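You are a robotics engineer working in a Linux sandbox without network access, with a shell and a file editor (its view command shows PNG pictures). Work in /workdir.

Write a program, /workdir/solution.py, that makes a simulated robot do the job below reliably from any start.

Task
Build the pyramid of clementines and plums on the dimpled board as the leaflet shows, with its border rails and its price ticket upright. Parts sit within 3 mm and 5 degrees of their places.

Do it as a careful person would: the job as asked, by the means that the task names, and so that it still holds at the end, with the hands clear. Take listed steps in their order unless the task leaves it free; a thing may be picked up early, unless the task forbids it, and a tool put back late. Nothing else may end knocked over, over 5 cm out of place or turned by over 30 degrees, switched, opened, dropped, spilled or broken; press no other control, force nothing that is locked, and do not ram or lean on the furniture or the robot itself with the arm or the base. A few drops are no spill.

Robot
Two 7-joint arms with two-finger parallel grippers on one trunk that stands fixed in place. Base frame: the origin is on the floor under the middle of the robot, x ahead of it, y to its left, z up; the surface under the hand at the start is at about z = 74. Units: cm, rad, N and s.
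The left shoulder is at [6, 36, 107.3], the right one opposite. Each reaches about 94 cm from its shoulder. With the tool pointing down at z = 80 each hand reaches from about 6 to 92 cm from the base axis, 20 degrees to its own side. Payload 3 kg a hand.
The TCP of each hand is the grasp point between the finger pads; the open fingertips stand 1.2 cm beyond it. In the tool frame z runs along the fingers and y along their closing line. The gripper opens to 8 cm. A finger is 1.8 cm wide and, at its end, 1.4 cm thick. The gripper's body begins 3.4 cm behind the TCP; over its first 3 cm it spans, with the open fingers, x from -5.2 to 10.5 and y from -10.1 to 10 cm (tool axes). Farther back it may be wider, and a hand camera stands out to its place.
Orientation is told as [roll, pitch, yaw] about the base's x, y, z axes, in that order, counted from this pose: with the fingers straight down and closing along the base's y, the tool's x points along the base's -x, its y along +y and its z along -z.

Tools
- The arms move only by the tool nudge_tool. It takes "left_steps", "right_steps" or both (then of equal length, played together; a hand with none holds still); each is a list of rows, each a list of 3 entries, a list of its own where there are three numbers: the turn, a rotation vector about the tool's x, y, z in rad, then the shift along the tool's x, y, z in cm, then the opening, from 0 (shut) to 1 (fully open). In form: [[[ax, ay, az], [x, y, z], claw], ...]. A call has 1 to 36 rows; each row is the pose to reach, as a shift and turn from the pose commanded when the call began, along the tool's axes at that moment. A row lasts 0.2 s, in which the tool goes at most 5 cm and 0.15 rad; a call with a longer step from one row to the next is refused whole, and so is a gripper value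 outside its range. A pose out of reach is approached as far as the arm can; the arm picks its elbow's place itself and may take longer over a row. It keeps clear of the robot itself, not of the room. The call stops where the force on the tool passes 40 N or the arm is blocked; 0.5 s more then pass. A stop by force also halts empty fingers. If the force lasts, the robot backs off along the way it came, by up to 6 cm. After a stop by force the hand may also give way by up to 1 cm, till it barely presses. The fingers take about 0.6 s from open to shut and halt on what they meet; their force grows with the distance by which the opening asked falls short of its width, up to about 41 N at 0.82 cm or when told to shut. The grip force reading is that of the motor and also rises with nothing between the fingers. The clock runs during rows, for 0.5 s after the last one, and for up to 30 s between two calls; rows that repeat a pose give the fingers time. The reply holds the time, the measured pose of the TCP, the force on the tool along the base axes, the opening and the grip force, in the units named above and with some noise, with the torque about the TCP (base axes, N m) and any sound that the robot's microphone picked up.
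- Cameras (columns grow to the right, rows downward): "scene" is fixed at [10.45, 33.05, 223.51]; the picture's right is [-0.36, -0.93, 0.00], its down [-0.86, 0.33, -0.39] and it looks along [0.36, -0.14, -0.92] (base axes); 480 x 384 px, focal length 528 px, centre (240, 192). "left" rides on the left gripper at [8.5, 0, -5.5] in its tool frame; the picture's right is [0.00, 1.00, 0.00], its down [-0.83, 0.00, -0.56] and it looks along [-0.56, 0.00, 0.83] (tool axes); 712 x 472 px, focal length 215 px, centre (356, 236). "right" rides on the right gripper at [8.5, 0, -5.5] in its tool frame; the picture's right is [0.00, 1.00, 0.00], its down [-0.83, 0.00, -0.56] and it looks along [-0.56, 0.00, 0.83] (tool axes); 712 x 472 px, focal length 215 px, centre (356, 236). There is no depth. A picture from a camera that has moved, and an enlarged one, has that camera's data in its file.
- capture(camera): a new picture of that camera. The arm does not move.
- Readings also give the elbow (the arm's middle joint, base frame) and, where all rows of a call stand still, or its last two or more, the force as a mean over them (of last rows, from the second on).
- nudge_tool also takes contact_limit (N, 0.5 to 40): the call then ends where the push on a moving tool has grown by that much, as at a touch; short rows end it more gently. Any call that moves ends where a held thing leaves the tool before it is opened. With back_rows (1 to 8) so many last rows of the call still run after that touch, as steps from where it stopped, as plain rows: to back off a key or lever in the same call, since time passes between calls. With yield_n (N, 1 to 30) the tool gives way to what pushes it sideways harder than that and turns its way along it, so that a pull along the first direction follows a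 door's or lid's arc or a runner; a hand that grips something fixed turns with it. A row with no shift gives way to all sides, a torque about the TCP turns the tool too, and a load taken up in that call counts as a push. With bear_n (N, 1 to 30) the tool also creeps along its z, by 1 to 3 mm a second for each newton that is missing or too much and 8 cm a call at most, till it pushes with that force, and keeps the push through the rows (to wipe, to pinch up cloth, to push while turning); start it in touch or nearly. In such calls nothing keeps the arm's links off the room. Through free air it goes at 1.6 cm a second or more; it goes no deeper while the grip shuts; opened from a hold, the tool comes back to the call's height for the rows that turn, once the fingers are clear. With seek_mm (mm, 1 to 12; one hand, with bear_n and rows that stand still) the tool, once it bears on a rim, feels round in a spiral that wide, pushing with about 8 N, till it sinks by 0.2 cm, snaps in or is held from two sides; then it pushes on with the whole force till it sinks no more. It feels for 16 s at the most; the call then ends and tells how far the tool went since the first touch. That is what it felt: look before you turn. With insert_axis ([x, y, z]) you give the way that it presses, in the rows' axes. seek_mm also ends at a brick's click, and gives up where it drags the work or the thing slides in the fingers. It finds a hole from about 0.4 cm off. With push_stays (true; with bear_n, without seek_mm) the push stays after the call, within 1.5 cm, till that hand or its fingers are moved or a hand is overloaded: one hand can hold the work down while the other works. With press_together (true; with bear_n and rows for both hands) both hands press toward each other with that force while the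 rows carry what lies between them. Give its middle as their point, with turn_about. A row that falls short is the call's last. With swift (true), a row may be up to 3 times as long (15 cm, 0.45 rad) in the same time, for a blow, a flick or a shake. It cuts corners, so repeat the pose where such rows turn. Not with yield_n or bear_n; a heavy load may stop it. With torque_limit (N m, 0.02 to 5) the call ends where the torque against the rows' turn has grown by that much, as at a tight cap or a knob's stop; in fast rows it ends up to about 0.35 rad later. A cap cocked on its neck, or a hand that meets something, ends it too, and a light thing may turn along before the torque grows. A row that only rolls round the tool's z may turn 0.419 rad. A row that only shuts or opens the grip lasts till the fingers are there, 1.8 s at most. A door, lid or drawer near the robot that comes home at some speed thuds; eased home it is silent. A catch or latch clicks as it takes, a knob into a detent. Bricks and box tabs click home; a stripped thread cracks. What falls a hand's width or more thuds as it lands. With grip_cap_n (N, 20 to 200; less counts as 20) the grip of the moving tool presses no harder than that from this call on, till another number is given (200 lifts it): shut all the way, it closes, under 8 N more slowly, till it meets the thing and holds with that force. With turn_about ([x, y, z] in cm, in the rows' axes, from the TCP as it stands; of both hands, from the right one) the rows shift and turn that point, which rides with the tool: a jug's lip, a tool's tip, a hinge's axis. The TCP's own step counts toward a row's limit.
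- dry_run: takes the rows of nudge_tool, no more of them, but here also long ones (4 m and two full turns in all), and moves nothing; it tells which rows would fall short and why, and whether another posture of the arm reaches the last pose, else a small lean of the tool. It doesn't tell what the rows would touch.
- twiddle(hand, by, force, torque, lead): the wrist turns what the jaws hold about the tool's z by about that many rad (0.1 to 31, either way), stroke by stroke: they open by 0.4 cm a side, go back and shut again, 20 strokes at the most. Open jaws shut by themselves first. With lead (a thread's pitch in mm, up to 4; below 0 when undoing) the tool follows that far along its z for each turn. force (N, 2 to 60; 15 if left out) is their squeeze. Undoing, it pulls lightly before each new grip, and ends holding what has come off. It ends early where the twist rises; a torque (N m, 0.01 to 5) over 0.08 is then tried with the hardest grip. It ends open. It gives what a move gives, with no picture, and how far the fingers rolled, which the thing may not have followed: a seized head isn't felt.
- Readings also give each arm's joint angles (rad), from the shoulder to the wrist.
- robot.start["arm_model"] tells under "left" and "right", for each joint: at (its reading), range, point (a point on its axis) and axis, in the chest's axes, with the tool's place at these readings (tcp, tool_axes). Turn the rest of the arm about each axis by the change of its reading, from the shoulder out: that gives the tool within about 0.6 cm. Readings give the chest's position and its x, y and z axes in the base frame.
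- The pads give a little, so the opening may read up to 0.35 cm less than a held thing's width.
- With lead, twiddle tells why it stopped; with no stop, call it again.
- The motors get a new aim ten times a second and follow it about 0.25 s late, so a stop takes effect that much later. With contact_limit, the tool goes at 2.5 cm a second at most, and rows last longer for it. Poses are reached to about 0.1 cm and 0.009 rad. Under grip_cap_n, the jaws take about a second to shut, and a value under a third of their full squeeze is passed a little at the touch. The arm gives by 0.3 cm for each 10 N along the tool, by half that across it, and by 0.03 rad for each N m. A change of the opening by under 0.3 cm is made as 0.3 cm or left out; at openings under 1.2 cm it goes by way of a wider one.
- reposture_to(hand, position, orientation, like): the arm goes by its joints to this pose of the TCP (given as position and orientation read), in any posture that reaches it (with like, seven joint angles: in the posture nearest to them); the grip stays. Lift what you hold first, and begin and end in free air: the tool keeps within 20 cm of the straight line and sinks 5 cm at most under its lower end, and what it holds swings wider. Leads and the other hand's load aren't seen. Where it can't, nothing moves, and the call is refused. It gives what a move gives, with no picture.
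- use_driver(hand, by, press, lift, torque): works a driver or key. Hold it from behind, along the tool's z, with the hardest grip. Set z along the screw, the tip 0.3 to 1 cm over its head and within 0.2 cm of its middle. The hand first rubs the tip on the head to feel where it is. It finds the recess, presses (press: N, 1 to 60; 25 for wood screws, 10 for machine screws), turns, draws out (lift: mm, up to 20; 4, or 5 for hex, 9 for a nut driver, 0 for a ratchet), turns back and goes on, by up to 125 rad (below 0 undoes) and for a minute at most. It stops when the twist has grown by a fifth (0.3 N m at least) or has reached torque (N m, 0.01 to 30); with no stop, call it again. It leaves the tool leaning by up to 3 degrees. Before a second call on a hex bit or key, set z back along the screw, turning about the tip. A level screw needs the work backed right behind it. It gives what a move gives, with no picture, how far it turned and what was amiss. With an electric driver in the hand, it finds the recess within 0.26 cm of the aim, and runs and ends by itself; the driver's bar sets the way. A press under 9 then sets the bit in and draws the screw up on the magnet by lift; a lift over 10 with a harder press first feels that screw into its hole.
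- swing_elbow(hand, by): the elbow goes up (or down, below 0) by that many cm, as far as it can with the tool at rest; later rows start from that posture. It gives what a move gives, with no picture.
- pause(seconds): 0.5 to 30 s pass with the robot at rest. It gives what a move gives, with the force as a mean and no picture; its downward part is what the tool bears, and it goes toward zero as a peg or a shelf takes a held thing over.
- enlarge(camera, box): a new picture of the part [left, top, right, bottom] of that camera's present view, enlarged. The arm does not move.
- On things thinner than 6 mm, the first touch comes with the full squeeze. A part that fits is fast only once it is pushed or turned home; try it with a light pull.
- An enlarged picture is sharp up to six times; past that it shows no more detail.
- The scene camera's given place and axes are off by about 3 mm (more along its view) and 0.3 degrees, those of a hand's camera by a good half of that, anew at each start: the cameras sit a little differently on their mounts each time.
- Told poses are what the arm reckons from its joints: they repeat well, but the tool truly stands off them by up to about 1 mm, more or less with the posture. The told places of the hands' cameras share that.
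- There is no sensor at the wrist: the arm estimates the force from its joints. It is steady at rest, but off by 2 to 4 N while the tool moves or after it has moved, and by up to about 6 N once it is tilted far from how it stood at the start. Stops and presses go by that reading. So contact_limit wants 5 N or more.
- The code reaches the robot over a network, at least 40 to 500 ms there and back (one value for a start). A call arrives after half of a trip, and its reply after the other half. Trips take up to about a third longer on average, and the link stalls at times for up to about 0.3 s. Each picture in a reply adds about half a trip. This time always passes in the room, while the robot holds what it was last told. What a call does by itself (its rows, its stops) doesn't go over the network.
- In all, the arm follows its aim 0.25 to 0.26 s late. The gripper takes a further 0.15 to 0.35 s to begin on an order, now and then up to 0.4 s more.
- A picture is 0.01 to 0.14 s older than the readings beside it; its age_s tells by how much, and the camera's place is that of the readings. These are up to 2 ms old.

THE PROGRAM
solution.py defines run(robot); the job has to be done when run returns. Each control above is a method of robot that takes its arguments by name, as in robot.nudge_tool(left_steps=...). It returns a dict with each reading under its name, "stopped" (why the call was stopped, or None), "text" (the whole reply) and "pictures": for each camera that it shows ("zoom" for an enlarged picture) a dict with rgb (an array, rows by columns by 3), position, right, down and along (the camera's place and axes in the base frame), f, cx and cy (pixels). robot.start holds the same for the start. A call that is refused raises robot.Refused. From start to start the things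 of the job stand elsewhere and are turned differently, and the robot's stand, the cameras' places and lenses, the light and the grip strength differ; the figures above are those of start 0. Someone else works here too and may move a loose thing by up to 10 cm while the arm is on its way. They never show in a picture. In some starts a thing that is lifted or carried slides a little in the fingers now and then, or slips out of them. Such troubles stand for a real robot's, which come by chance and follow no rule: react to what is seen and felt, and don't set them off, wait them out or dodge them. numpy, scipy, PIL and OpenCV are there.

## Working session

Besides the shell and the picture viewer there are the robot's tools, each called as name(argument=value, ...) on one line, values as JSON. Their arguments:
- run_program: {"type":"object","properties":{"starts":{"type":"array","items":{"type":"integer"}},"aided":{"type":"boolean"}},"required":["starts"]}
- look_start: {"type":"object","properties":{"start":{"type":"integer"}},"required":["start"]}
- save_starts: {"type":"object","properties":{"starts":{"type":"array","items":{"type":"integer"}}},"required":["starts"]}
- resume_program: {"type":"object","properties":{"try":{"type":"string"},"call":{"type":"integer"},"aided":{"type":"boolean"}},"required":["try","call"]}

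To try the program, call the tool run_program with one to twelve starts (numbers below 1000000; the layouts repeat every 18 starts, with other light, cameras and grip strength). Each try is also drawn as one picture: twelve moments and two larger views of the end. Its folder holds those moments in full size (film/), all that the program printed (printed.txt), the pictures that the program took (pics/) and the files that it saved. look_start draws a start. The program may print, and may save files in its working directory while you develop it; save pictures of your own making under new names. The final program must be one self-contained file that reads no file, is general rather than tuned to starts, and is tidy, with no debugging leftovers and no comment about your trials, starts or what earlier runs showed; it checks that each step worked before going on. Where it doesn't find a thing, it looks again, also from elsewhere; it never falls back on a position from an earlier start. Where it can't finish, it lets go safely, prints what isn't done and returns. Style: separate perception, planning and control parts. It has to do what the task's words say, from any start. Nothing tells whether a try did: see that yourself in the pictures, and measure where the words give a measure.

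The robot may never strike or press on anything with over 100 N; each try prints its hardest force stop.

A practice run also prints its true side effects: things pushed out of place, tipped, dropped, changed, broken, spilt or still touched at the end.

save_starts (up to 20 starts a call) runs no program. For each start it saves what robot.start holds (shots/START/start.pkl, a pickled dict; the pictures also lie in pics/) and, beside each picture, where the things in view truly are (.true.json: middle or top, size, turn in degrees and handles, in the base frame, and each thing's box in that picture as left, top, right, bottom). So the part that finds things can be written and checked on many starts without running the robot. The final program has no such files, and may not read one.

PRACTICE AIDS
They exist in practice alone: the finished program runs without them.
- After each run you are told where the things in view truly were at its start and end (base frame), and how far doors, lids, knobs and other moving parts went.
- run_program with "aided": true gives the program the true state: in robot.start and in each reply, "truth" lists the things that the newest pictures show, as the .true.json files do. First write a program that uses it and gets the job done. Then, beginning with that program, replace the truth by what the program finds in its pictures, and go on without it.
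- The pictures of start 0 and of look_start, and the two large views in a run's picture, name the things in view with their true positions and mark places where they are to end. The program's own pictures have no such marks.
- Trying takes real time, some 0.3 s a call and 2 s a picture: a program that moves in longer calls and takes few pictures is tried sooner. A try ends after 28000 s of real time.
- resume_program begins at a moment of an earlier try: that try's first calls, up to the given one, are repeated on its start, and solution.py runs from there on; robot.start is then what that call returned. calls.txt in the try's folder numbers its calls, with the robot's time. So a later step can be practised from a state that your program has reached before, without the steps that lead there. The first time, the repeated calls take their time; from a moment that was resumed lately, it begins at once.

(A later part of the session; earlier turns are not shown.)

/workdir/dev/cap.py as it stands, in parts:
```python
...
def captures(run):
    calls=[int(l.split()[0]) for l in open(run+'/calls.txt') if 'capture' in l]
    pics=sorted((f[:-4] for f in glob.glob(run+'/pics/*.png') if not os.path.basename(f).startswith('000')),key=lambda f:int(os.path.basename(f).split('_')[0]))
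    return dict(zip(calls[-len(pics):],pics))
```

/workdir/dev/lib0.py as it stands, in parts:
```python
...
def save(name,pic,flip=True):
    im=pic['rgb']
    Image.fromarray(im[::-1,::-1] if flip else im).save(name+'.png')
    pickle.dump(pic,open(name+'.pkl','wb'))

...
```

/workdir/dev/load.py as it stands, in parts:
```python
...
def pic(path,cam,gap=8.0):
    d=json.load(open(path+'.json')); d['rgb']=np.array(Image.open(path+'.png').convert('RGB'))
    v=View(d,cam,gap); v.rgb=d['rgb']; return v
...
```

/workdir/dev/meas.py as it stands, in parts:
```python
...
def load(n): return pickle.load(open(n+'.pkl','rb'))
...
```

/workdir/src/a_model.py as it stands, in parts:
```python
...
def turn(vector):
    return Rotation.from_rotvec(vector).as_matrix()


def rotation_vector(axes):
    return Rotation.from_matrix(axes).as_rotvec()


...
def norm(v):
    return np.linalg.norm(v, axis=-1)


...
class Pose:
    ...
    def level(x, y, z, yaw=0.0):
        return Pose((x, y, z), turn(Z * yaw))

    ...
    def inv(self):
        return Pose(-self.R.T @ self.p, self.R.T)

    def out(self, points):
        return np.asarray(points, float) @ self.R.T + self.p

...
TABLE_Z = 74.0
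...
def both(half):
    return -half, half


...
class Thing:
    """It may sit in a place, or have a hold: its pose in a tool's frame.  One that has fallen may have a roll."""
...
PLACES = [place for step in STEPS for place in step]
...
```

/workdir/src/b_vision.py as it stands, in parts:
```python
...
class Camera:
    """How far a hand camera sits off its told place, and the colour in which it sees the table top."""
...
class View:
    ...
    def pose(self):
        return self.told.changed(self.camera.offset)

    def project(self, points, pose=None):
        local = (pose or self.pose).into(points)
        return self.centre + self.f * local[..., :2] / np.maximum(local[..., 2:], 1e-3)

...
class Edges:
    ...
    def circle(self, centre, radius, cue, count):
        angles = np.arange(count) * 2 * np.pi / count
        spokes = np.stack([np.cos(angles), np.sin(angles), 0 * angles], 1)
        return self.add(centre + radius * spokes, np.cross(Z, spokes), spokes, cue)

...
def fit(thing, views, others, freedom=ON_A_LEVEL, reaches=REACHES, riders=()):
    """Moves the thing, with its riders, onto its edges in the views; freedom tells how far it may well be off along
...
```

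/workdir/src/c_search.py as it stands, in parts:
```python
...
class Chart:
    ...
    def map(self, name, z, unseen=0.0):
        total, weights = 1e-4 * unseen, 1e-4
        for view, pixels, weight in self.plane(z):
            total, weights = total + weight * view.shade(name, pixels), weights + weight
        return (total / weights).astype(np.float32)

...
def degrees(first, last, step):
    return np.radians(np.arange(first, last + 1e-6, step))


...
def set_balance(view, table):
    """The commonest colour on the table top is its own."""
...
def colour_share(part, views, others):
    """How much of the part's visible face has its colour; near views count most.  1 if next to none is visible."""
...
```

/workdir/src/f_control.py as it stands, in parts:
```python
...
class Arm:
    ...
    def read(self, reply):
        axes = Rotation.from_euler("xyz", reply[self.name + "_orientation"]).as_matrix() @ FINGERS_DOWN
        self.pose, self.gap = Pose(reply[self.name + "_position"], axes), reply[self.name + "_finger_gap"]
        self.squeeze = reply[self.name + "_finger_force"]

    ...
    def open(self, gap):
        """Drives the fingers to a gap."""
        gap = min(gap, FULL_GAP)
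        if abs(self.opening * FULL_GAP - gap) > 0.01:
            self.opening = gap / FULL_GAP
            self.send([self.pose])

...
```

run_program(starts=[300,301,302,303,304,305,306,307,308,309,310,311], aided=false)

```text
start 300: the program ran to its end; ended at 810 s after 377 calls; force stops 0; side effects: none; picture: runs/040_start300/film.png
truly, at the start (base frame, cm): dimpled display board middle [51.6, 10.5, 76.7], turned -92.0 degrees; green border rail middle [39.0, -14.9, 75.4], turned -100.0 degrees; green border rail middle [47.0, -16.2, 75.4], turned -91.0 degrees; white border rail middle [52.0, -17.0, 75.4], turned -86.0 degrees; white border rail middle [57.8, -37.9, 75.4], turned -96.0 degrees; clementine middle [62.1, 63.2, 76.4], turned -109.0 degrees; clementine middle [43.1, 57.1, 76.4], turned -80.0 degrees; clementine middle [77.1, 46.8, 76.4], turned -151.0 degrees; clementine middle [40.7, 32.6, 76.4], turned -83.0 degrees; clementine middle [51.6, 61.7, 76.4], turned -68.0 degrees; clementine middle [39.4, 42.2, 76.4], turned 101.0 degrees; clementine middle [54.3, 36.9, 77.1], turned 56.0 degrees; clementine middle [54.3, 30.1, 77.1], turned -74.0 degrees; clementine middle [77.5, 57.1, 76.4], turned -159.0 degrees; clementine middle [61.1, 43.7, 77.1], turned -90.0 degrees; plum middle [58.7, -12.2, 76.4], turned 11.0 degrees
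truly, at the end (base frame, cm): dimpled display board middle [50.0, 10.6, 76.7], turned -92.0 degrees; green border rail middle [60.7, 10.2, 77.6], turned -92.0 degrees; green border rail middle [42.0, 11.0, 77.6], turned -92.0 degrees; white border rail middle [50.9, 1.2, 77.6], turned -2.0 degrees; white border rail middle [51.7, 20.0, 77.6], turned 178.0 degrees; clementine middle [51.3, 10.6, 84.2], turned -170.0 degrees; clementine middle [45.9, 16.5, 78.3], turned -78.0 degrees; clementine middle [51.3, 10.5, 78.3], turned 180.0 degrees; clementine middle [51.1, 5.0, 78.3], turned -175.0 degrees; clementine middle [57.1, 16.0, 78.3], turned -77.0 degrees; clementine middle [45.5, 5.2, 78.3], turned 69.0 degrees; clementine middle [51.5, 16.2, 78.3], turned 52.0 degrees; clementine middle [45.8, 10.8, 78.3], turned -106.0 degrees; clementine middle [56.7, 4.8, 78.3], turned -110.0 degrees; clementine middle [56.9, 10.3, 78.3], turned -34.0 degrees; plum middle [48.3, 7.8, 81.4], turned 8.0 degrees
The pyramid is built.

start 301: the program ran to its end; ended at 725 s after 351 calls; force stops 0; side effects: none; picture: runs/040_start301/film.png
truly, at the start (base frame, cm): dimpled display board middle [50.3, 12.2, 76.7], turned -86.0 degrees; green border rail middle [40.6, -15.6, 75.4], turned -87.0 degrees; green border rail middle [46.0, -18.3, 75.4], turned -85.0 degrees; white border rail middle [52.6, -20.4, 75.4], turned -89.0 degrees; white border rail middle [57.4, -18.0, 75.4], turned -90.0 degrees; clementine middle [47.0, 51.3, 77.1], turned -161.0 degrees; clementine middle [37.6, 49.3, 76.4], turned 9.0 degrees; clementine middle [53.7, 63.2, 76.4], turned 28.0 degrees; clementine middle [78.4, 38.7, 76.4], turned 58.0 degrees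; clementine middle [42.0, 61.4, 76.4], turned 16.0 degrees; clementine middle [39.3, 39.8, 76.4], turned 23.0 degrees; clementine middle [77.5, 47.8, 76.4], turned -138.0 degrees; clementine middle [53.8, 30.8, 77.1], turned -74.0 degrees; clementine middle [60.5, 51.2, 77.1], turned -73.0 degrees; clementine middle [38.5, 28.5, 76.4], turned -84.0 degrees; plum middle [73.1, -35.2, 76.4], turned 13.0 degrees
truly, at the end (base frame, cm): dimpled display board middle [50.3, 12.1, 76.7], turned -86.0 degrees; green border rail middle [42.2, 11.5, 77.6], turned -86.0 degrees; green border rail middle [60.9, 13.0, 77.6], turned -86.0 degrees; white border rail middle [50.8, 21.6, 77.6], turned -175.0 degrees; white border rail middle [52.3, 2.8, 77.6], turned -176.0 degrees; clementine middle [46.3, 6.2, 78.3], turned 110.0 degrees; clementine middle [45.5, 17.4, 78.3], turned 77.0 degrees; clementine middle [56.8, 18.3, 78.3], turned 19.0 degrees; clementine middle [51.6, 12.2, 84.3], turned 45.0 degrees; clementine middle [57.6, 7.0, 78.3], turned 16.0 degrees; clementine middle [52.0, 6.6, 78.3], turned 28.0 degrees; clementine middle [51.6, 12.2, 78.3], turned -180.0 degrees; clementine middle [51.1, 17.9, 78.3], turned -141.0 degrees; clementine middle [57.2, 12.7, 78.3], turned -11.0 degrees; clementine middle [46.0, 11.8, 78.3], turned -79.0 degrees; plum middle [54.5, 9.7, 81.2], turned -29.0 degrees
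The pyramid is built.

start 302: the program ran to its end; ended at 835 s after 361 calls; force stops 0; side effects: none; picture: runs/040_start302/film.png
truly, at the start (base frame, cm): dimpled display board middle [48.2, 8.6, 76.7], turned 88.0 degrees; green border rail middle [42.5, -15.4, 75.4], turned -86.0 degrees; green border rail middle [47.8, -18.5, 75.4], turned -92.0 degrees; white border rail middle [52.2, -18.0, 75.4], turned -90.0 degrees; white border rail middle [58.3, -19.9, 75.4], turned -93.0 degrees; clementine middle [40.7, 60.7, 76.4], turned -155.0 degrees; clementine middle [47.0, 44.5, 77.1], turned -160.0 degrees; clementine middle [47.0, 37.6, 77.1], turned 95.0 degrees; clementine middle [41.4, 27.7, 76.4], turned 62.0 degrees; clementine middle [78.5, 40.6, 76.4], turned 169.0 degrees; clementine middle [53.7, 44.5, 77.1], turned 49.0 degrees; clementine middle [78.3, 56.6, 76.4], turned 77.0 degrees; clementine middle [52.3, 22.2, 76.4], turned -3.0 degrees; clementine middle [54.4, 62.6, 76.4], turned -20.0 degrees; clementine middle [60.6, 44.5, 77.1], turned -90.0 degrees; plum middle [46.8, -37.3, 76.4], turned -53.0 degrees
truly, at the end (base frame, cm): dimpled display board middle [48.2, 8.6, 76.7], turned 88.0 degrees; green border rail middle [37.5, 9.0, 77.6], turned -92.0 degrees; green border rail middle [56.3, 8.4, 77.6], turned -92.0 degrees; white border rail middle [46.6, -0.8, 77.6], turned -2.0 degrees; white border rail middle [47.2, 18.0, 77.6], turned 178.0 degrees; clementine middle [47.0, 8.7, 78.3], turned -155.0 degrees; clementine middle [41.1, 3.3, 78.3], turned 171.0 degrees; clementine middle [47.0, 14.2, 78.3], turned 95.0 degrees; clementine middle [46.7, 3.0, 78.4], turned 1.0 degrees; clementine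 middle [46.9, 8.7, 84.3], turned 149.0 degrees; clementine middle [52.5, 8.5, 78.3], turned 74.0 degrees; clementine middle [52.7, 14.1, 78.3], turned 29.0 degrees; clementine middle [41.2, 8.8, 78.4], turned 70.0 degrees; clementine middle [52.3, 2.9, 78.3], turned -24.0 degrees; clementine middle [41.5, 14.5, 78.3], turned -91.0 degrees; plum middle [44.1, 11.5, 81.3], turned 36.0 degrees
The pyramid is built.

start 303: the program ran to its end; ended at 759 s after 369 calls; force stops 0; side effects: none; picture: runs/040_start303/film.png
truly, at the start (base frame, cm): dimpled display board middle [47.4, 9.4, 76.7], turned 93.0 degrees; green border rail middle [34.9, -16.1, 75.4], turned 70.0 degrees; green border rail middle [42.0, -18.0, 75.4], turned -90.0 degrees; white border rail middle [46.8, -22.2, 75.4], turned -95.0 degrees; white border rail middle [52.4, -18.0, 75.4], turned -90.0 degrees; clementine middle [41.9, 64.5, 76.4], turned 130.0 degrees; clementine middle [33.6, 41.3, 76.4], turned -102.0 degrees; clementine middle [43.6, 35.6, 77.1], turned 95.0 degrees; clementine middle [43.5, 28.7, 77.1], turned 12.0 degrees; clementine middle [60.4, 58.1, 76.4], turned -119.0 degrees; clementine middle [50.3, 42.4, 77.1], turned 48.0 degrees; clementine middle [31.1, 52.9, 76.4], turned -168.0 degrees; clementine middle [73.0, 48.8, 76.4], turned 132.0 degrees; clementine middle [72.1, 37.7, 76.4], turned 67.0 degrees; clementine middle [57.2, 42.4, 77.1], turned -90.0 degrees; plum middle [59.8, -9.6, 77.1], turned 142.0 degrees
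truly, at the end (base frame, cm): dimpled display board middle [45.1, 9.3, 76.7], turned 93.0 degrees; green border rail middle [34.4, 8.8, 77.6], turned 93.0 degrees; green border rail middle [53.2, 9.8, 77.6], turned -87.0 degrees; white border rail middle [44.2, -0.1, 77.6], turned -177.0 degrees; white border rail middle [43.3, 18.6, 77.6], turned -177.0 degrees; clementine middle [49.7, 4.0, 78.3], turned 105.0 degrees; clementine middle [44.1, 3.6, 78.4], turned -63.0 degrees; clementine middle [43.4, 14.8, 78.3], turned 8.0 degrees; clementine middle [38.2, 9.0, 78.3], turned -16.0 degrees; clementine middle [49.1, 15.2, 78.3], turned -117.0 degrees; clementine middle [49.3, 9.5, 78.3], turned 20.0 degrees; clementine middle [38.4, 3.4, 78.3], turned 106.0 degrees; clementine middle [43.9, 9.3, 78.3], turned 107.0 degrees; clementine middle [43.8, 9.3, 84.4], turned 52.0 degrees; clementine middle [38.0, 14.5, 78.3], turned -59.0 degrees; plum middle [40.8, 11.8, 81.4], turned 100.0 degrees
The pyramid is built.

start 304: the program ran to its end; ended at 847 s after 398 calls; force stops 0; side effects: none; picture: runs/040_start304/film.png
truly, at the start (base frame, cm): dimpled display board middle [59.5, 1.0, 76.7], turned -90.0 degrees; green border rail middle [57.2, -28.9, 75.4], turned -98.0 degrees; green border rail middle [51.9, -32.6, 75.4], turned -89.0 degrees; white border rail middle [43.5, -3.0, 75.4], turned -92.0 degrees; white border rail middle [62.6, -28.6, 75.4], turned -91.0 degrees; clementine middle [56.4, 52.4, 76.4], turned 8.0 degrees; clementine middle [46.3, 35.3, 76.4], turned 24.0 degrees; clementine middle [52.0, 27.6, 77.1], turned 95.0 degrees; clementine middle [52.0, 20.8, 77.1], turned 13.0 degrees; clementine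 middle [58.7, 41.2, 77.1], turned -71.0 degrees; clementine middle [42.6, 17.8, 76.4], turned -40.0 degrees; clementine middle [82.3, 37.9, 76.4], turned -8.0 degrees; clementine middle [82.5, 30.8, 76.4], turned -94.0 degrees; clementine middle [46.6, 50.2, 76.4], turned -21.0 degrees; clementine middle [70.3, 53.3, 76.4], turned 0.0 degrees; plum middle [74.9, -47.6, 76.4], turned 87.0 degrees
truly, at the end (base frame, cm): dimpled display board middle [55.3, 1.0, 76.7], turned -90.0 degrees; green border rail middle [47.2, 1.0, 77.6], turned -90.0 degrees; green border rail middle [66.0, 1.0, 77.6], turned 90.0 degrees; white border rail middle [56.6, 10.4, 77.6], turned -180.0 degrees; white border rail middle [56.7, -8.4, 77.6], turned -180.0 degrees; clementine middle [56.6, 1.0, 78.3], turned 10.0 degrees; clementine middle [56.6, -4.7, 78.3], turned 97.0 degrees; clementine middle [56.6, 6.5, 78.3], turned -108.0 degrees; clementine middle [51.0, 6.6, 78.3], turned -10.0 degrees; clementine middle [51.0, 0.9, 78.3], turned -40.0 degrees; clementine middle [56.6, 1.0, 84.3], turned -7.0 degrees; clementine middle [62.2, -4.6, 78.3], turned -81.0 degrees; clementine middle [51.0, -4.6, 78.3], turned -20.0 degrees; clementine middle [62.2, 6.6, 78.3], turned -14.0 degrees; plum middle [59.4, 3.8, 81.4], turned -3.0 degrees; plum middle [53.8, 3.8, 81.3], turned -5.0 degrees
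The pyramid is built.

start 305: the program ran to its end; ended at 840 s after 373 calls; force stops 0; side effects: none; picture: runs/040_start305/film.png
truly, at the start (base frame, cm): dimpled display board middle [39.1, 0.8, 76.7], turned -178.0 degrees; green border rail middle [29.5, -30.9, 75.4], turned -88.0 degrees; green border rail middle [36.5, -28.5, 75.4], turned -88.0 degrees; white border rail middle [41.8, -34.6, 75.4], turned 94.0 degrees; white border rail middle [47.9, -32.5, 75.4], turned -91.0 degrees; clementine middle [38.1, 39.7, 77.1], turned -159.0 degrees; clementine middle [38.3, 32.9, 77.1], turned -158.0 degrees; clementine middle [33.9, 53.6, 76.4], turned 19.0 degrees; clementine middle [27.6, 24.1, 76.4], turned 57.0 degrees; clementine middle [44.8, 39.9, 77.1], turned -69.0 degrees; clementine middle [47.8, 47.5, 76.4], turned 0.0 degrees; clementine middle [28.5, 34.9, 76.4], turned -118.0 degrees; clementine middle [66.5, 28.7, 76.4], turned 92.0 degrees; clementine middle [66.3, 44.2, 76.4], turned -115.0 degrees; clementine middle [51.9, 33.4, 77.1], turned -88.0 degrees; plum middle [55.0, -20.9, 77.1], turned 143.0 degrees
truly, at the end (base frame, cm): dimpled display board middle [39.1, 0.8, 76.7], turned -178.0 degrees; green border rail middle [38.9, 8.9, 77.6], turned -178.0 degrees; green border rail middle [39.5, -9.9, 77.6], turned -177.0 degrees; white border rail middle [29.8, -0.9, 77.6], turned 92.0 degrees; white border rail middle [48.6, -0.1, 77.6], turned -88.0 degrees; clementine middle [33.8, -6.4, 78.3], turned 115.0 degrees; clementine middle [39.0, 5.0, 78.3], turned 176.0 degrees; clementine middle [45.0, -6.0, 78.3], turned 23.0 degrees; clementine middle [33.5, -0.8, 78.3], turned 81.0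 degrees; clementine middle [44.8, -0.3, 78.3], turned -37.0 degrees; clementine middle [39.1, -0.6, 78.3], turned 19.0 degrees; clementine middle [33.3, 4.8, 78.4], turned 121.0 degrees; clementine middle [39.2, -0.5, 84.2], turned 64.0 degrees; clementine middle [44.6, 5.3, 78.3], turned -147.0 degrees; clementine middle [39.4, -6.0, 78.3], turned -83.0 degrees; plum middle [36.2, 2.1, 81.3], turned 145.0 degrees
The pyramid is built.

start 306: the program ran to its end; ended at 878 s after 370 calls; force stops 0; side effects: none; picture: runs/040_start306/film.png
truly, at the start (base frame, cm): dimpled display board middle [62.3, 8.2, 76.7], turned -93.0 degrees; green border rail middle [51.6, -25.6, 75.4], turned -84.0 degrees; green border rail middle [57.9, -22.1, 75.4], turned -88.0 degrees; white border rail middle [62.3, -21.3, 75.4], turned -89.0 degrees; white border rail middle [66.4, -21.7, 75.4], turned -90.0 degrees; clementine middle [57.0, 46.3, 77.1], turned -161.0 degrees; clementine middle [57.0, 39.5, 77.1], turned -160.0 degrees; clementine middle [48.3, 40.0, 76.4], turned 46.0 degrees; clementine middle [48.5, 27.6, 76.4], turned -134.0 degrees; clementine middle [63.7, 46.2, 77.1], turned -71.0 degrees; clementine middle [48.9, 48.1, 76.4], turned 1.0 degrees; clementine middle [63.7, 32.6, 77.1], turned 57.0 degrees; clementine middle [63.8, 25.8, 77.1], turned -74.0 degrees; clementine middle [71.9, 56.8, 76.4], turned -7.0 degrees; clementine middle [89.5, 33.2, 76.4], turned 53.0 degrees; plum middle [85.9, -21.3, 76.4], turned -134.0 degrees
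truly, at the end (base frame, cm): dimpled display board middle [60.1, 8.2, 76.7], turned -92.0 degrees; green border rail middle [52.0, 8.5, 77.6], turned -92.0 degrees; green border rail middle [70.9, 7.8, 77.6], turned -92.0 degrees; white border rail middle [61.1, -1.3, 77.6], turned -2.0 degrees; white border rail middle [61.9, 17.5, 77.6], turned 178.0 degrees; clementine middle [56.1, 14.0, 78.3], turned -166.0 degrees; clementine middle [67.1, 7.9, 78.3], turned -100.0 degrees; clementine middle [55.6, 2.8, 78.4], turned -38.0 degrees; clementine middle [61.2, 2.5, 78.3], turned 164.0 degrees; clementine middle [61.4, 8.2, 78.3], turned -75.0 degrees; clementine middle [66.8, 2.3, 78.3], turned 3.0 degrees; clementine middle [61.6, 13.8, 78.3], turned 53.0 degrees; clementine middle [55.9, 8.4, 78.3], turned -46.0 degrees; clementine middle [67.4, 13.5, 78.3], turned -12.0 degrees; clementine middle [61.5, 8.3, 84.3], turned 30.0 degrees; plum middle [64.4, 10.9, 81.3], turned -145.0 degrees
The pyramid is built.

start 307: the program ran to its end; ended at 842 s after 392 calls; force stops 0; side effects: none; picture: runs/040_start307/film.png
truly, at the start (base frame, cm): dimpled display board middle [60.8, 14.2, 76.7], turned 1.0 degrees; green border rail middle [52.0, -18.1, 75.4], turned -96.0 degrees; green border rail middle [57.6, -11.7, 75.4], turned -95.0 degrees; white border rail middle [62.8, -13.7, 75.4], turned -94.0 degrees; white border rail middle [67.9, -12.7, 75.4], turned -92.0 degrees; clementine middle [56.5, 69.4, 76.4], turned 101.0 degrees; clementine middle [49.1, 57.7, 76.4], turned -118.0 degrees; clementine middle [58.4, 40.9, 77.1], turned 96.0 degrees; clementine middle [58.5, 34.1, 77.1], turned 14.0 degrees; clementine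 middle [64.8, 54.7, 77.1], turned -70.0 degrees; clementine middle [64.9, 47.9, 77.1], turned 50.0 degrees; clementine middle [65.1, 41.1, 77.1], turned 58.0 degrees; clementine middle [86.2, 59.1, 76.4], turned -96.0 degrees; clementine middle [64.0, 66.8, 76.4], turned 171.0 degrees; clementine middle [48.5, 34.4, 76.4], turned -6.0 degrees; plum middle [76.3, -8.0, 77.1], turned 143.0 degrees
truly, at the end (base frame, cm): dimpled display board middle [59.1, 16.7, 76.7], turned 1.0 degrees; green border rail middle [59.4, 8.6, 77.6], turned -179.0 degrees; green border rail middle [58.9, 27.4, 77.6], turned 1.0 degrees; white border rail middle [49.7, 17.8, 77.6], turned -89.0 degrees; white border rail middle [68.5, 18.2, 77.6], turned -89.0 degrees; clementine middle [64.9, 12.6, 78.4], turned 73.0 degrees; clementine middle [59.1, 18.1, 78.3], turned -119.0 degrees; clementine middle [59.3, 12.4, 78.3], turned -20.0 degrees; clementine middle [53.5, 17.9, 78.3], turned -17.0 degrees; clementine middle [53.6, 12.3, 78.3], turned -69.0 degrees; clementine middle [53.4, 23.6, 78.3], turned 50.0 degrees; clementine middle [64.7, 18.2, 78.3], turned 119.0 degrees; clementine middle [59.2, 18.1, 84.3], turned -112.0 degrees; clementine middle [64.6, 23.8, 78.3], turned 169.0 degrees; clementine middle [59.0, 23.7, 78.3], turned 23.0 degrees; plum middle [56.2, 20.8, 81.3], turned 128.0 degrees
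The pyramid is built.

start 308: the program ran to its end; ended at 910 s after 369 calls; force stops 0; side effects: none; picture: runs/040_start308/film.png
truly, at the start (base frame, cm): dimpled display board middle [53.3, 8.1, 76.7], turned -92.0 degrees; green border rail middle [38.8, -16.0, 75.4], turned -89.0 degrees; green border rail middle [47.6, -37.2, 75.4], turned -172.0 degrees; white border rail middle [43.1, -15.7, 75.4], turned -94.0 degrees; white border rail middle [50.7, -22.1, 75.4], turned -97.0 degrees; clementine middle [39.5, 53.1, 76.4], turned 146.0 degrees; clementine middle [79.5, 48.2, 76.4], turned 79.0 degrees; clementine middle [48.9, 36.4, 77.1], turned 96.0 degrees; clementine middle [40.0, 28.2, 76.4], turned -37.0 degrees; clementine middle [55.3, 50.1, 77.1], turned -70.0 degrees; clementine middle [55.9, 64.2, 76.4], turned 164.0 degrees; clementine middle [55.6, 36.5, 77.1], turned 58.0 degrees; clementine middle [55.7, 29.7, 77.1], turned -73.0 degrees; clementine middle [74.2, 60.8, 76.4], turned -90.0 degrees; clementine middle [62.3, 43.5, 77.1], turned -89.0 degrees; plum middle [65.3, -9.9, 77.1], turned 145.0 degrees
truly, at the end (base frame, cm): dimpled display board middle [50.0, 8.1, 76.7], turned -92.0 degrees; green border rail middle [60.7, 7.7, 77.6], turned -91.0 degrees; green border rail middle [41.9, 8.3, 77.6], turned -92.0 degrees; white border rail middle [51.0, -1.4, 77.6], turned 178.0 degrees; white border rail middle [51.5, 17.5, 77.6], turned 178.0 degrees; clementine middle [51.2, 8.0, 78.3], turned 143.0 degrees; clementine middle [51.2, 8.1, 84.2], turned 80.0 degrees; clementine middle [51.4, 13.7, 78.3], turned 66.0 degrees; clementine middle [45.6, 8.2, 78.3], turned -39.0 degrees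; clementine middle [45.8, 13.9, 78.3], turned -69.0 degrees; clementine middle [57.0, 13.5, 78.3], turned 143.0 degrees; clementine middle [56.9, 7.8, 78.3], turned 116.0 degrees; clementine middle [51.1, 2.4, 78.3], turned -105.0 degrees; clementine middle [56.7, 2.3, 78.3], turned -90.0 degrees; clementine middle [45.6, 2.6, 78.3], turned -117.0 degrees; plum middle [48.4, 5.3, 81.3], turned 146.0 degrees
The pyramid is built.

start 309: the program ran to its end; ended at 759 s after 376 calls; force stops 0; side effects: none; picture: runs/040_start309/film.png
truly, at the start (base frame, cm): dimpled display board middle [62.0, 5.3, 76.7], turned 87.0 degrees; green border rail middle [52.1, -20.8, 75.4], turned -96.0 degrees; green border rail middle [57.6, -20.6, 75.4], turned -91.0 degrees; white border rail middle [61.7, -22.4, 75.4], turned -90.0 degrees; white border rail middle [67.0, -21.0, 75.4], turned -92.0 degrees; clementine middle [57.0, 46.3, 77.1], turned -161.0 degrees; clementine middle [47.9, 27.7, 76.4], turned -81.0 degrees; clementine middle [57.0, 32.6, 77.1], turned 95.0 degrees; clementine middle [57.0, 25.8, 77.1], turned 13.0 degrees; clementine middle [61.5, 57.1, 76.4], turned 157.0 degrees; clementine middle [51.0, 56.2, 76.4], turned 89.0 degrees; clementine middle [63.7, 32.6, 77.1], turned 57.0 degrees; clementine middle [86.9, 41.3, 76.4], turned 160.0 degrees; clementine middle [48.7, 45.8, 76.4], turned 0.0 degrees; clementine middle [70.6, 39.5, 77.1], turned -90.0 degrees; plum middle [85.3, -38.0, 76.4], turned -163.0 degrees
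truly, at the end (base frame, cm): dimpled display board middle [60.2, 5.3, 76.7], turned 87.0 degrees; green border rail middle [49.5, 6.0, 77.6], turned -93.0 degrees; green border rail middle [68.3, 4.9, 77.6], turned -94.0 degrees; white border rail middle [58.4, -4.0, 77.6], turned -3.0 degrees; white border rail middle [59.5, 14.8, 77.6], turned -4.0 degrees; clementine middle [59.0, 5.4, 78.3], turned -165.0 degrees; clementine middle [58.6, -0.2, 78.3], turned -143.0 degrees; clementine middle [59.3, 11.1, 78.3], turned 61.0 degrees; clementine middle [53.4, 5.8, 78.3], turned 39.0 degrees; clementine middle [64.9, 10.7, 78.3], turned 155.0 degrees; clementine middle [58.9, 5.4, 84.3], turned 87.0 degrees; clementine middle [64.5, 5.1, 78.3], turned 114.0 degrees; clementine middle [64.2, -0.6, 78.4], turned -161.0 degrees; clementine middle [53.6, 11.4, 78.3], turned -2.0 degrees; clementine middle [53.1, 0.2, 78.3], turned -119.0 degrees; plum middle [61.6, 2.4, 81.3], turned 167.0 degrees
The pyramid is built.

start 310: the program ran to its end; ended at 754 s after 367 calls; force stops 0; side effects: none; picture: runs/040_start310/film.png
truly, at the start (base frame, cm): dimpled display board middle [61.7, 8.1, 76.7], turned -97.0 degrees; green border rail middle [49.4, -23.6, 75.4], turned -91.0 degrees; green border rail middle [53.8, -27.0, 75.4], turned -90.0 degrees; white border rail middle [59.2, -24.0, 75.4], turned -91.0 degrees; white border rail middle [59.0, -8.8, 75.4], turned -171.0 degrees; clementine middle [82.0, 56.6, 76.4], turned 168.0 degrees; clementine middle [52.5, 56.9, 76.4], turned -110.0 degrees; clementine middle [57.0, 32.6, 77.1], turned 95.0 degrees; clementine middle [57.0, 25.8, 77.1], turned 13.0 degrees; clementine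 middle [46.9, 44.3, 76.4], turned -150.0 degrees; clementine middle [88.6, 37.2, 76.4], turned 96.0 degrees; clementine middle [47.1, 36.0, 76.4], turned 138.0 degrees; clementine middle [63.8, 25.8, 77.1], turned -74.0 degrees; clementine middle [66.1, 57.8, 76.4], turned 163.0 degrees; clementine middle [49.7, 26.9, 76.4], turned 55.0 degrees; plum middle [87.5, -21.3, 76.4], turned 80.0 degrees
truly, at the end (base frame, cm): dimpled display board middle [60.2, 8.2, 76.7], turned -97.0 degrees; green border rail middle [70.8, 7.0, 77.6], turned -96.0 degrees; green border rail middle [52.1, 9.1, 77.6], turned -97.0 degrees; white border rail middle [62.5, 17.4, 77.6], turned 173.0 degrees; white border rail middle [60.4, -1.3, 77.6], turned 173.0 degrees; clementine middle [67.7, 12.9, 78.3], turned 159.0 degrees; clementine middle [61.5, 8.0, 78.3], turned -116.0 degrees; clementine middle [67.0, 7.4, 78.3], turned 148.0 degrees; clementine middle [55.9, 8.7, 78.3], turned 38.0 degrees; clementine middle [56.6, 14.2, 78.3], turned -72.0 degrees; clementine middle [61.5, 8.1, 84.4], turned 105.0 degrees; clementine middle [55.3, 3.1, 78.3], turned 120.0 degrees; clementine middle [60.8, 2.4, 78.3], turned -142.0 degrees; clementine middle [66.4, 1.8, 78.3], turned 164.0 degrees; clementine middle [62.1, 13.6, 78.3], turned 46.0 degrees; plum middle [64.5, 10.6, 81.3], turned 66.0 degrees
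The pyramid is built.

start 311: the program ran to its end; ended at 869 s after 401 calls; force stops 0; side effects: none; picture: runs/040_start311/film.png
truly, at the start (base frame, cm): dimpled display board middle [69.5, -8.2, 76.7], turned -91.0 degrees; green border rail middle [54.5, -33.6, 75.4], turned -86.0 degrees; green border rail middle [67.7, -32.9, 75.4], turned 96.0 degrees; white border rail middle [53.3, -10.1, 75.4], turned -92.0 degrees; white border rail middle [72.4, -33.0, 75.4], turned -90.0 degrees; clementine middle [60.4, 48.7, 76.4], turned -157.0 degrees; clementine middle [83.6, 43.9, 76.4], turned -67.0 degrees; clementine middle [62.6, 21.3, 77.1], turned 92.0 degrees; clementine middle [54.3, 33.6, 76.4], turned 7.0 degrees; clementine middle [70.6, 45.5, 76.4], turned 172.0 degrees; clementine middle [69.6, 27.8, 77.1], turned 46.0 degrees; clementine middle [69.2, 21.0, 77.1], turned 54.0 degrees; clementine middle [54.0, 16.9, 76.4], turned 121.0 degrees; clementine middle [76.7, 34.3, 77.1], turned -75.0 degrees; clementine middle [92.8, 32.9, 76.4], turned 143.0 degrees; plum middle [79.1, -25.5, 77.1], turned 146.0 degrees
truly, at the end (base frame, cm): dimpled display board middle [65.3, -8.1, 76.7], turned -92.0 degrees; green border rail middle [57.2, -8.0, 77.6], turned -92.0 degrees; green border rail middle [76.0, -8.5, 77.6], turned -92.0 degrees; white border rail middle [66.9, 1.2, 77.6], turned -2.0 degrees; white border rail middle [66.3, -17.6, 77.6], turned -2.0 degrees; clementine middle [72.4, -2.7, 78.3], turned -173.0 degrees; clementine middle [72.0, -14.0, 78.4], turned 23.0 degrees; clementine middle [66.8, -2.7, 78.3], turned 91.0 degrees; clementine middle [60.8, -13.7, 78.3], turned -25.0 degrees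; clementine middle [66.6, -8.3, 78.3], turned 168.0 degrees; clementine middle [72.2, -8.4, 78.3], turned 104.0 degrees; clementine middle [66.4, -13.7, 78.3], turned 22.0 degrees; clementine middle [61.0, -8.0, 78.3], turned 120.0 degrees; clementine middle [61.1, -2.3, 78.3], turned -81.0 degrees; clementine middle [66.5, -8.2, 84.4], turned 156.0 degrees; plum middle [63.7, -10.9, 81.3], turned 141.0 degrees
The pyramid is built.
```

```bash
cd /workdir && ls runs/040_start300 runs/040_start300/film; ls runs/040_start300/pics | tail -8; ls runs/040_start300/pics | wc -l; tail -12 runs/040_start300/calls.txt | cut -c1-200; cat dev/cap.py; cat dev/show.py
```

```text
runs/040_start300:
calls.txt
film
film.png
pics
printed.txt
solution.py

runs/040_start300/film:
00_0s.png
01_27s.png
02_74s.png
03_102s.png
04_138s.png
05_201s.png
06_251s.png
07_350s.png
08_437s.png
09_550s.png
10_760s.png
11_810s.png
411_left.json
411_left.png
418_left.json
418_left.png
421_left.json
421_left.png
424_left.json
424_left.png
166
366 787.0 s nudge_tool
367 789.1 s nudge_tool
368 790.4 s nudge_tool
369 791.7 s nudge_tool
370 792.0 s capture
371 797.1 s nudge_tool
372 798.9 s nudge_tool
373 799.1 s capture
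374 801.9 s nudge_tool
375 802.1 s capture
376 808.3 s nudge_tool
377 809.6 s nudge_tool
import glob,os
def captures(run):
    calls=[int(l.split()[0]) for l in open(run+'/calls.txt') if 'capture' in l]
    pics=sorted((f[:-4] for f in glob.glob(run+'/pics/*.png') if not os.path.basename(f).startswith('000')),key=lambda f:int(os.path.basename(f).split('_')[0]))
    return dict(zip(calls[-len(pics):],pics))
import sys; sys.path.insert(0,'/workdir/dev')
from cap import captures
from PIL import Image, ImageDraw
run=sys.argv[1]; C=captures('/workdir/runs/'+run)
ims=[]
for n in sys.argv[2:]:
    k=min(C,key=lambda c:abs(c-int(n))); im=Image.open(C[k]+'.png').convert('RGB').rotate(180); ImageDraw.Draw(im).text((5,5),str(k),fill=(255,255,0)); ims.append(im)
cols=min(len(ims),2); W=Image.new('RGB',(712*cols,472*((len(ims)+1)//2)))
for i,im in enumerate(ims): W.paste(im,(712*(i%2),472*(i//2)))
W.save('/tmp/a.png')
```

View /workdir/runs/040_start300/film.png

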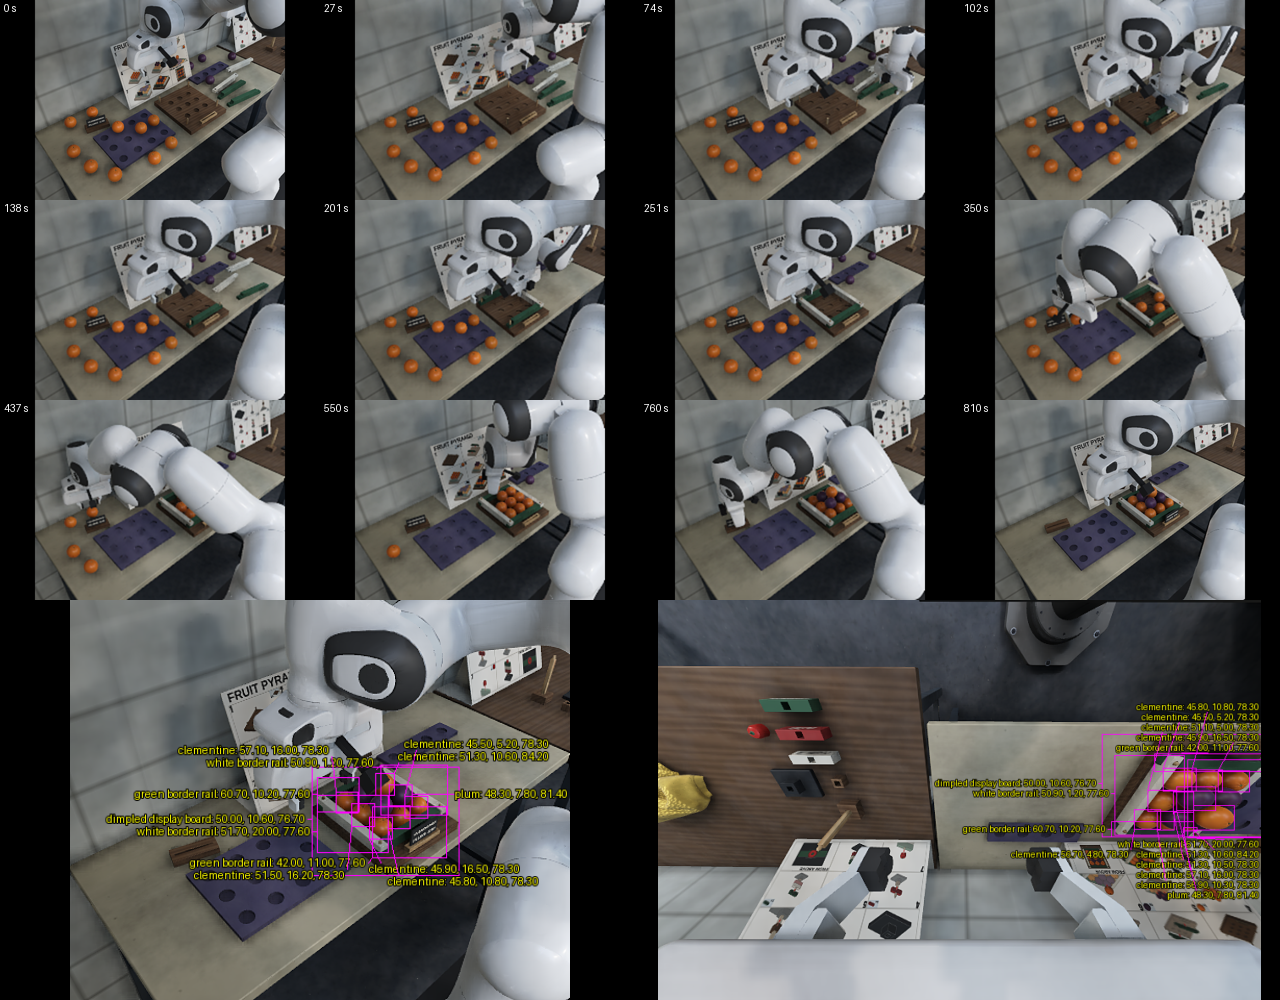

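```bash
cd /workdir && cat > dev/ends.py <<'EOF'
import sys,glob; sys.path.insert(0,'/workdir/dev')
from cap import captures
from PIL import Image, ImageDraw
runs=sorted(glob.glob('/workdir/runs/%s_start*'%sys.argv[1])); k=int(sys.argv[2]) if len(sys.argv)>2 else -1
w,h=400,330
W=Image.new('RGB',(w*4,h*((len(runs)+3)//4)))
for i,r in enumerate(runs):
    C=captures(r); n=sorted(C)[k]
    im=Image.open(C[n]+'.png').convert('RGB').rotate(180).crop((106,50,606,462)).resize((w,h),Image.LANCZOS)
    ImageDraw.Draw(im).text((5,5),r.split('_')[-1],fill=(255,255,0)); W.paste(im,(w*(i%4),h*(i//4)))
W.save('/tmp/a.png')
EOF
python3 dev/ends.py 040
```

```text
(no output)
```

View /tmp/a.png

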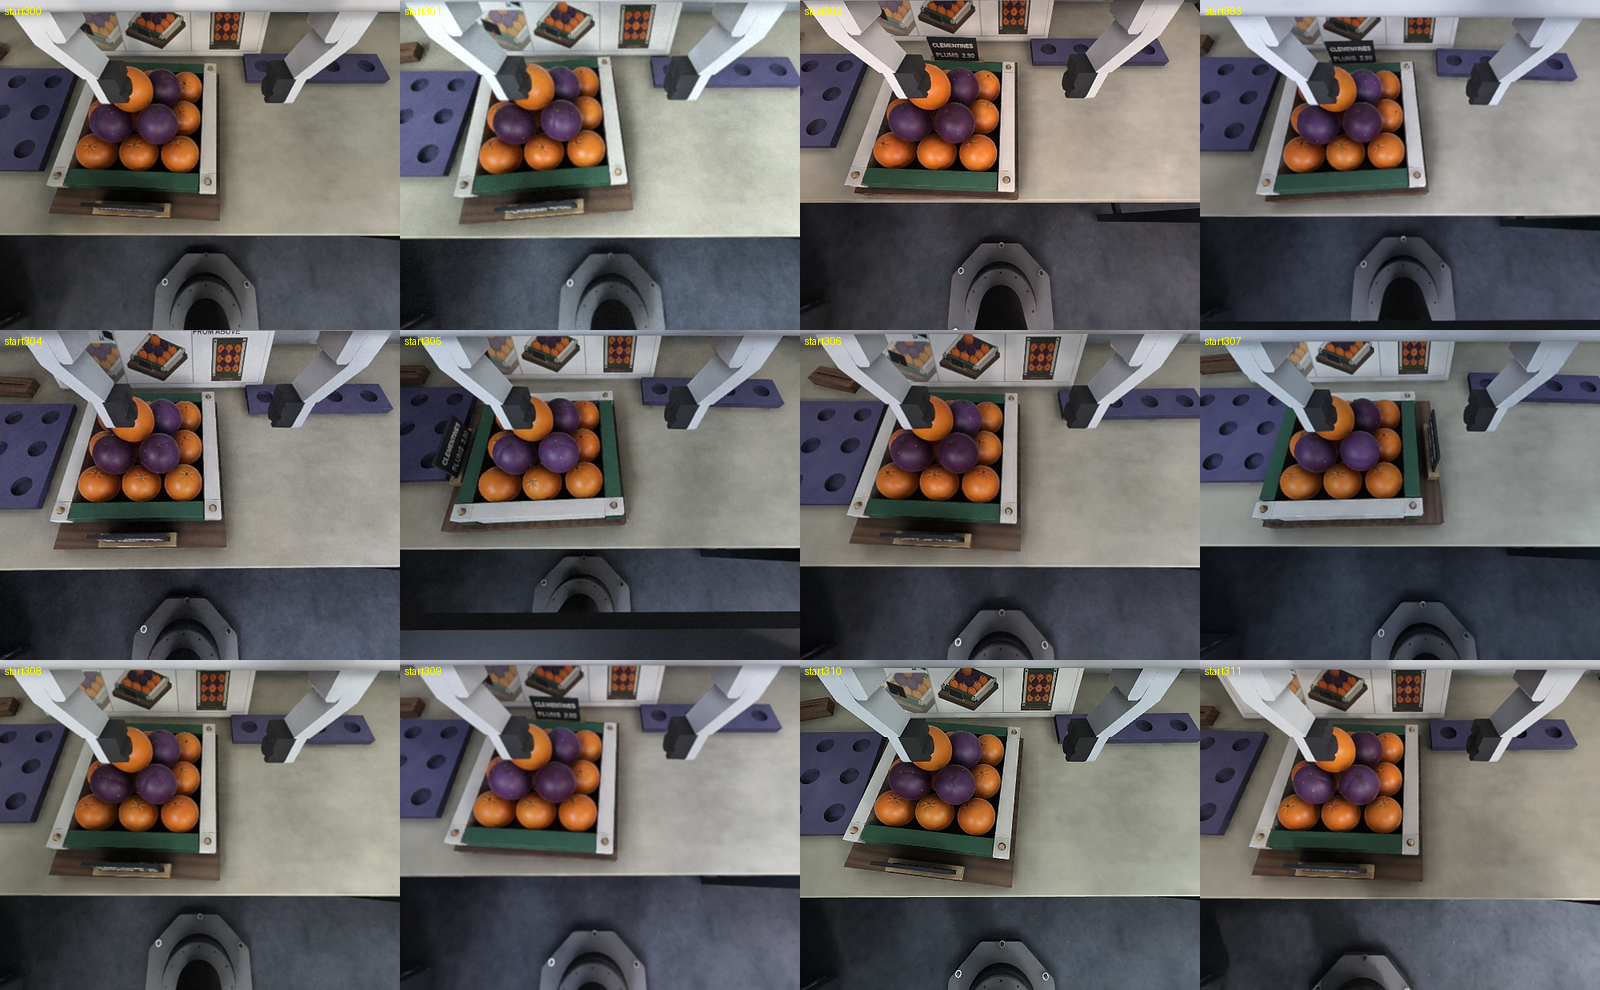

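```bash
cd /workdir && cat runs/040_start300/printed.txt | head; cat > dev/measure.py <<'EOF'
exec(open('/workdir/dev/load.py').read())
import sys,re; sys.path.insert(0,'/workdir/dev')
from cap import captures
def note(*a): pass
def measure(run,bx,by,yaw):
    C=captures(run); ns=sorted(C)[-3:]
    B=Pose.level(bx,by,TABLE_Z,np.radians(yaw))@Pose((0,1.3,0))
    views=[]
    for n in ns:
        cam=Camera(); v=pic(C[n],cam,8.0 if n!=ns[0] else 2.2)
        px=v.image.reshape(-1,3)
        board=Thing('board',B); parts=[Thing(p.kind,B@p.pose) for p in PLACES]
        tab=Thing('table',Pose((bx+8,by,TABLE_Z)))
        try: set_balance(v,tab)
        except Exception: pass
        s=fit(board,[v],parts+[board],(0.5,0.5,0.3,0.01,0.01,0.03),riders=[p for p in parts if p.kind!='ticket'])
        v.told=B@board.pose.inv()@v.told
        views.append(v)
    parts=[Thing(p.kind,B@p.pose) for p in PLACES]; board=Thing('board',B); best=[]
    for lean in (0,-.05,.05,-.1,.1):
        t=Thing('ticket',B@PLACES[-1].pose@Pose(axes=turn(X*lean)))
        s=fit(t,views,parts[:-1]+[board],(0.2,0.1,0.2,0.1,0.03,0.03))
        best.append((s[0]*np.sqrt(colour_share(t,views,parts[:-1]+[board])),s[0],t))
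    _,s,t=max(best,key=lambda b:b[0]); off=(B@PLACES[-1].pose).inv()@t.pose
    mid=off.out(Z*2.5)-Z*2.5
    return 'ticket middle off %s = %.1f mm, turn %s deg, support %.2f'%(mid,10*norm(mid),np.degrees(rotation_vector(off.R)).round(1),s)
for a in sys.argv[2:]:
    st,bx,by,yaw=a.split(','); run='/workdir/runs/%s_start%s'%(sys.argv[1],st)
    L=open(run+'/calls.txt').read().split('\n')
    print(st,measure(run,float(bx),float(by),float(yaw)),'pauses',[l.split()[0] for l in L if 'pause' in l],flush=True)
EOF
python3 dev/measure.py 040 300,50,10.6,-92 301,50.3,12.1,-86 302,48.2,8.6,88 303,45.1,9.3,93 304,55.3,1,-90 305,39.1,0.8,-178 306,60.1,8.2,-92 307,59.1,16.7,1 308,50,8.1,-92 309,60.2,5.3,87 310,60.2,8.2,-97 311,65.3,-8.1,-92
```

```text
The pyramid is built.
300 ticket middle off [-0.11  0.04  0.35] = 3.7 mm, turn [ 2.1 -1.   0.4] deg, support 0.72 pauses ['362']
301 ticket middle off [ 0.01  0.   -0.02] = 0.2 mm, turn [0.3 0.4 0.5] deg, support 0.64 pauses []
302 ticket middle off [-0.02 -0.05 -0.  ] = 0.6 mm, turn [ 0.4 -0.2 -0.3] deg, support 0.94 pauses []
303 ticket middle off [-0.02  0.01 -0.04] = 0.4 mm, turn [ 0.3 -0.2 -0.2] deg, support 0.94 pauses []
304 ticket middle off [ 0.01  0.12 -0.03] = 1.2 mm, turn [-0.7 -0.5  0. ] deg, support 0.64 pauses ['35', '36']
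305 ticket middle off [-0.1   0.04 -0.47] = 4.9 mm, turn [-1.8 -0.7  0.6] deg, support 0.80 pauses []
306 ticket middle off [-0.12  0.02  0.05] = 1.3 mm, turn [ 1.2 -0.2  0.9] deg, support 0.75 pauses []
307 ticket middle off [0.09 0.03 0.  ] = 1.0 mm, turn [ 0.2 -0.1  0.1] deg, support 0.99 pauses ['73', '74']
308 ticket middle off [ 0.06  0.13 -0.04] = 1.5 mm, turn [-2.5 -0.2  0.1] deg, support 0.57 pauses []
309 ticket middle off [-0.08 -0.01 -0.01] = 0.8 mm, turn [ 0.3 -0.6  0.2] deg, support 0.98 pauses []
310 ticket middle off [-0.03 -0.11  0.2 ] = 2.3 mm, turn [ 2.3 -0.7 -0. ] deg, support 0.94 pauses []
311 ticket middle off [0.02 0.04 0.02] = 0.5 mm, turn [-0.1 -0.  -0.1] deg, support 0.81 pauses ['100']
```

```bash
cd /workdir && sed -n 352,377p runs/040_start300/calls.txt | tr '\n' ';'; cat > dev/over.py <<'EOF'
exec(open('/workdir/dev/load.py').read())
import sys,re; sys.path.insert(0,'/workdir/dev')
from cap import captures
def note(*a): pass
rows=[]
for a in sys.argv[2:]:
    st,bx,by,yaw=a.split(','); run='/workdir/runs/%s_start%s'%(sys.argv[1],st)
    bx,by,yaw=map(float,(bx,by,yaw))
    C=captures(run); ns=sorted(C)[-3:]
    B=Pose.level(bx,by,TABLE_Z,np.radians(yaw))@Pose((0,1.3,0)); row=[]
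    for n in ns:
        cam=Camera(); v=pic(C[n],cam,8.0 if n!=ns[0] else 2.2)
        board=Thing('board',B); parts=[Thing(p.kind,B@p.pose) for p in PLACES]
        set_balance(v,Thing('table',Pose((bx+8,by,TABLE_Z))))
        fit(board,[v],parts+[board],(0.5,0.5,0.3,0.01,0.01,0.03),riders=[p for p in parts if p.kind!='ticket'])
        v.told=B@board.pose.inv()@v.told
        T=B@PLACES[-1].pose
        c=v.project(T.out([(x,y,z) for x in both(4) for y in both(.17) for z in (1,5)])); m=c.mean(0); h=max(np.ptp(c,axis=0))*0.62
        s=500/(2*h); M=np.array([[s,0,250-s*m[0]],[0,s,250-s*m[1]]])
        im=cv2.warpAffine((255*(v.rgb/255.)**0.7).astype(np.uint8),M,(500,500),flags=cv2.INTER_CUBIC)
        for p in c: cv2.circle(im,tuple(int(round(q)) for q in M@[*p,1]),2,(255,0,0),-1)
        row.append(im[::-1,::-1])
    rows.append(np.hstack(row))
Image.fromarray(np.vstack(rows)).save('/tmp/a.png')
EOF
python3 dev/over.py 040 300,50,10.6,-92 305,39.1,0.8,-178
```

```text
352 761.6 s nudge_tool;353 763.1 s nudge_tool;354 767.8 s nudge_tool;355 772.1 s nudge_tool;356 773.8 s nudge_tool;357 774.0 s capture;358 775.3 s nudge_tool;359 775.5 s capture;360 776.8 s nudge_tool;361 780.9 s nudge_tool;362 783.1 s pause;363 783.3 s capture;364 784.8 s nudge_tool;365 785.7 s nudge_tool;366 787.0 s nudge_tool;367 789.1 s nudge_tool;368 790.4 s nudge_tool;369 791.7 s nudge_tool;370 792.0 s capture;371 797.1 s nudge_tool;372 798.9 s nudge_tool;373 799.1 s capture;374 801.9 s nudge_tool;375 802.1 s capture;376 808.3 s nudge_tool;377 809.6 s nudge_tool;
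```

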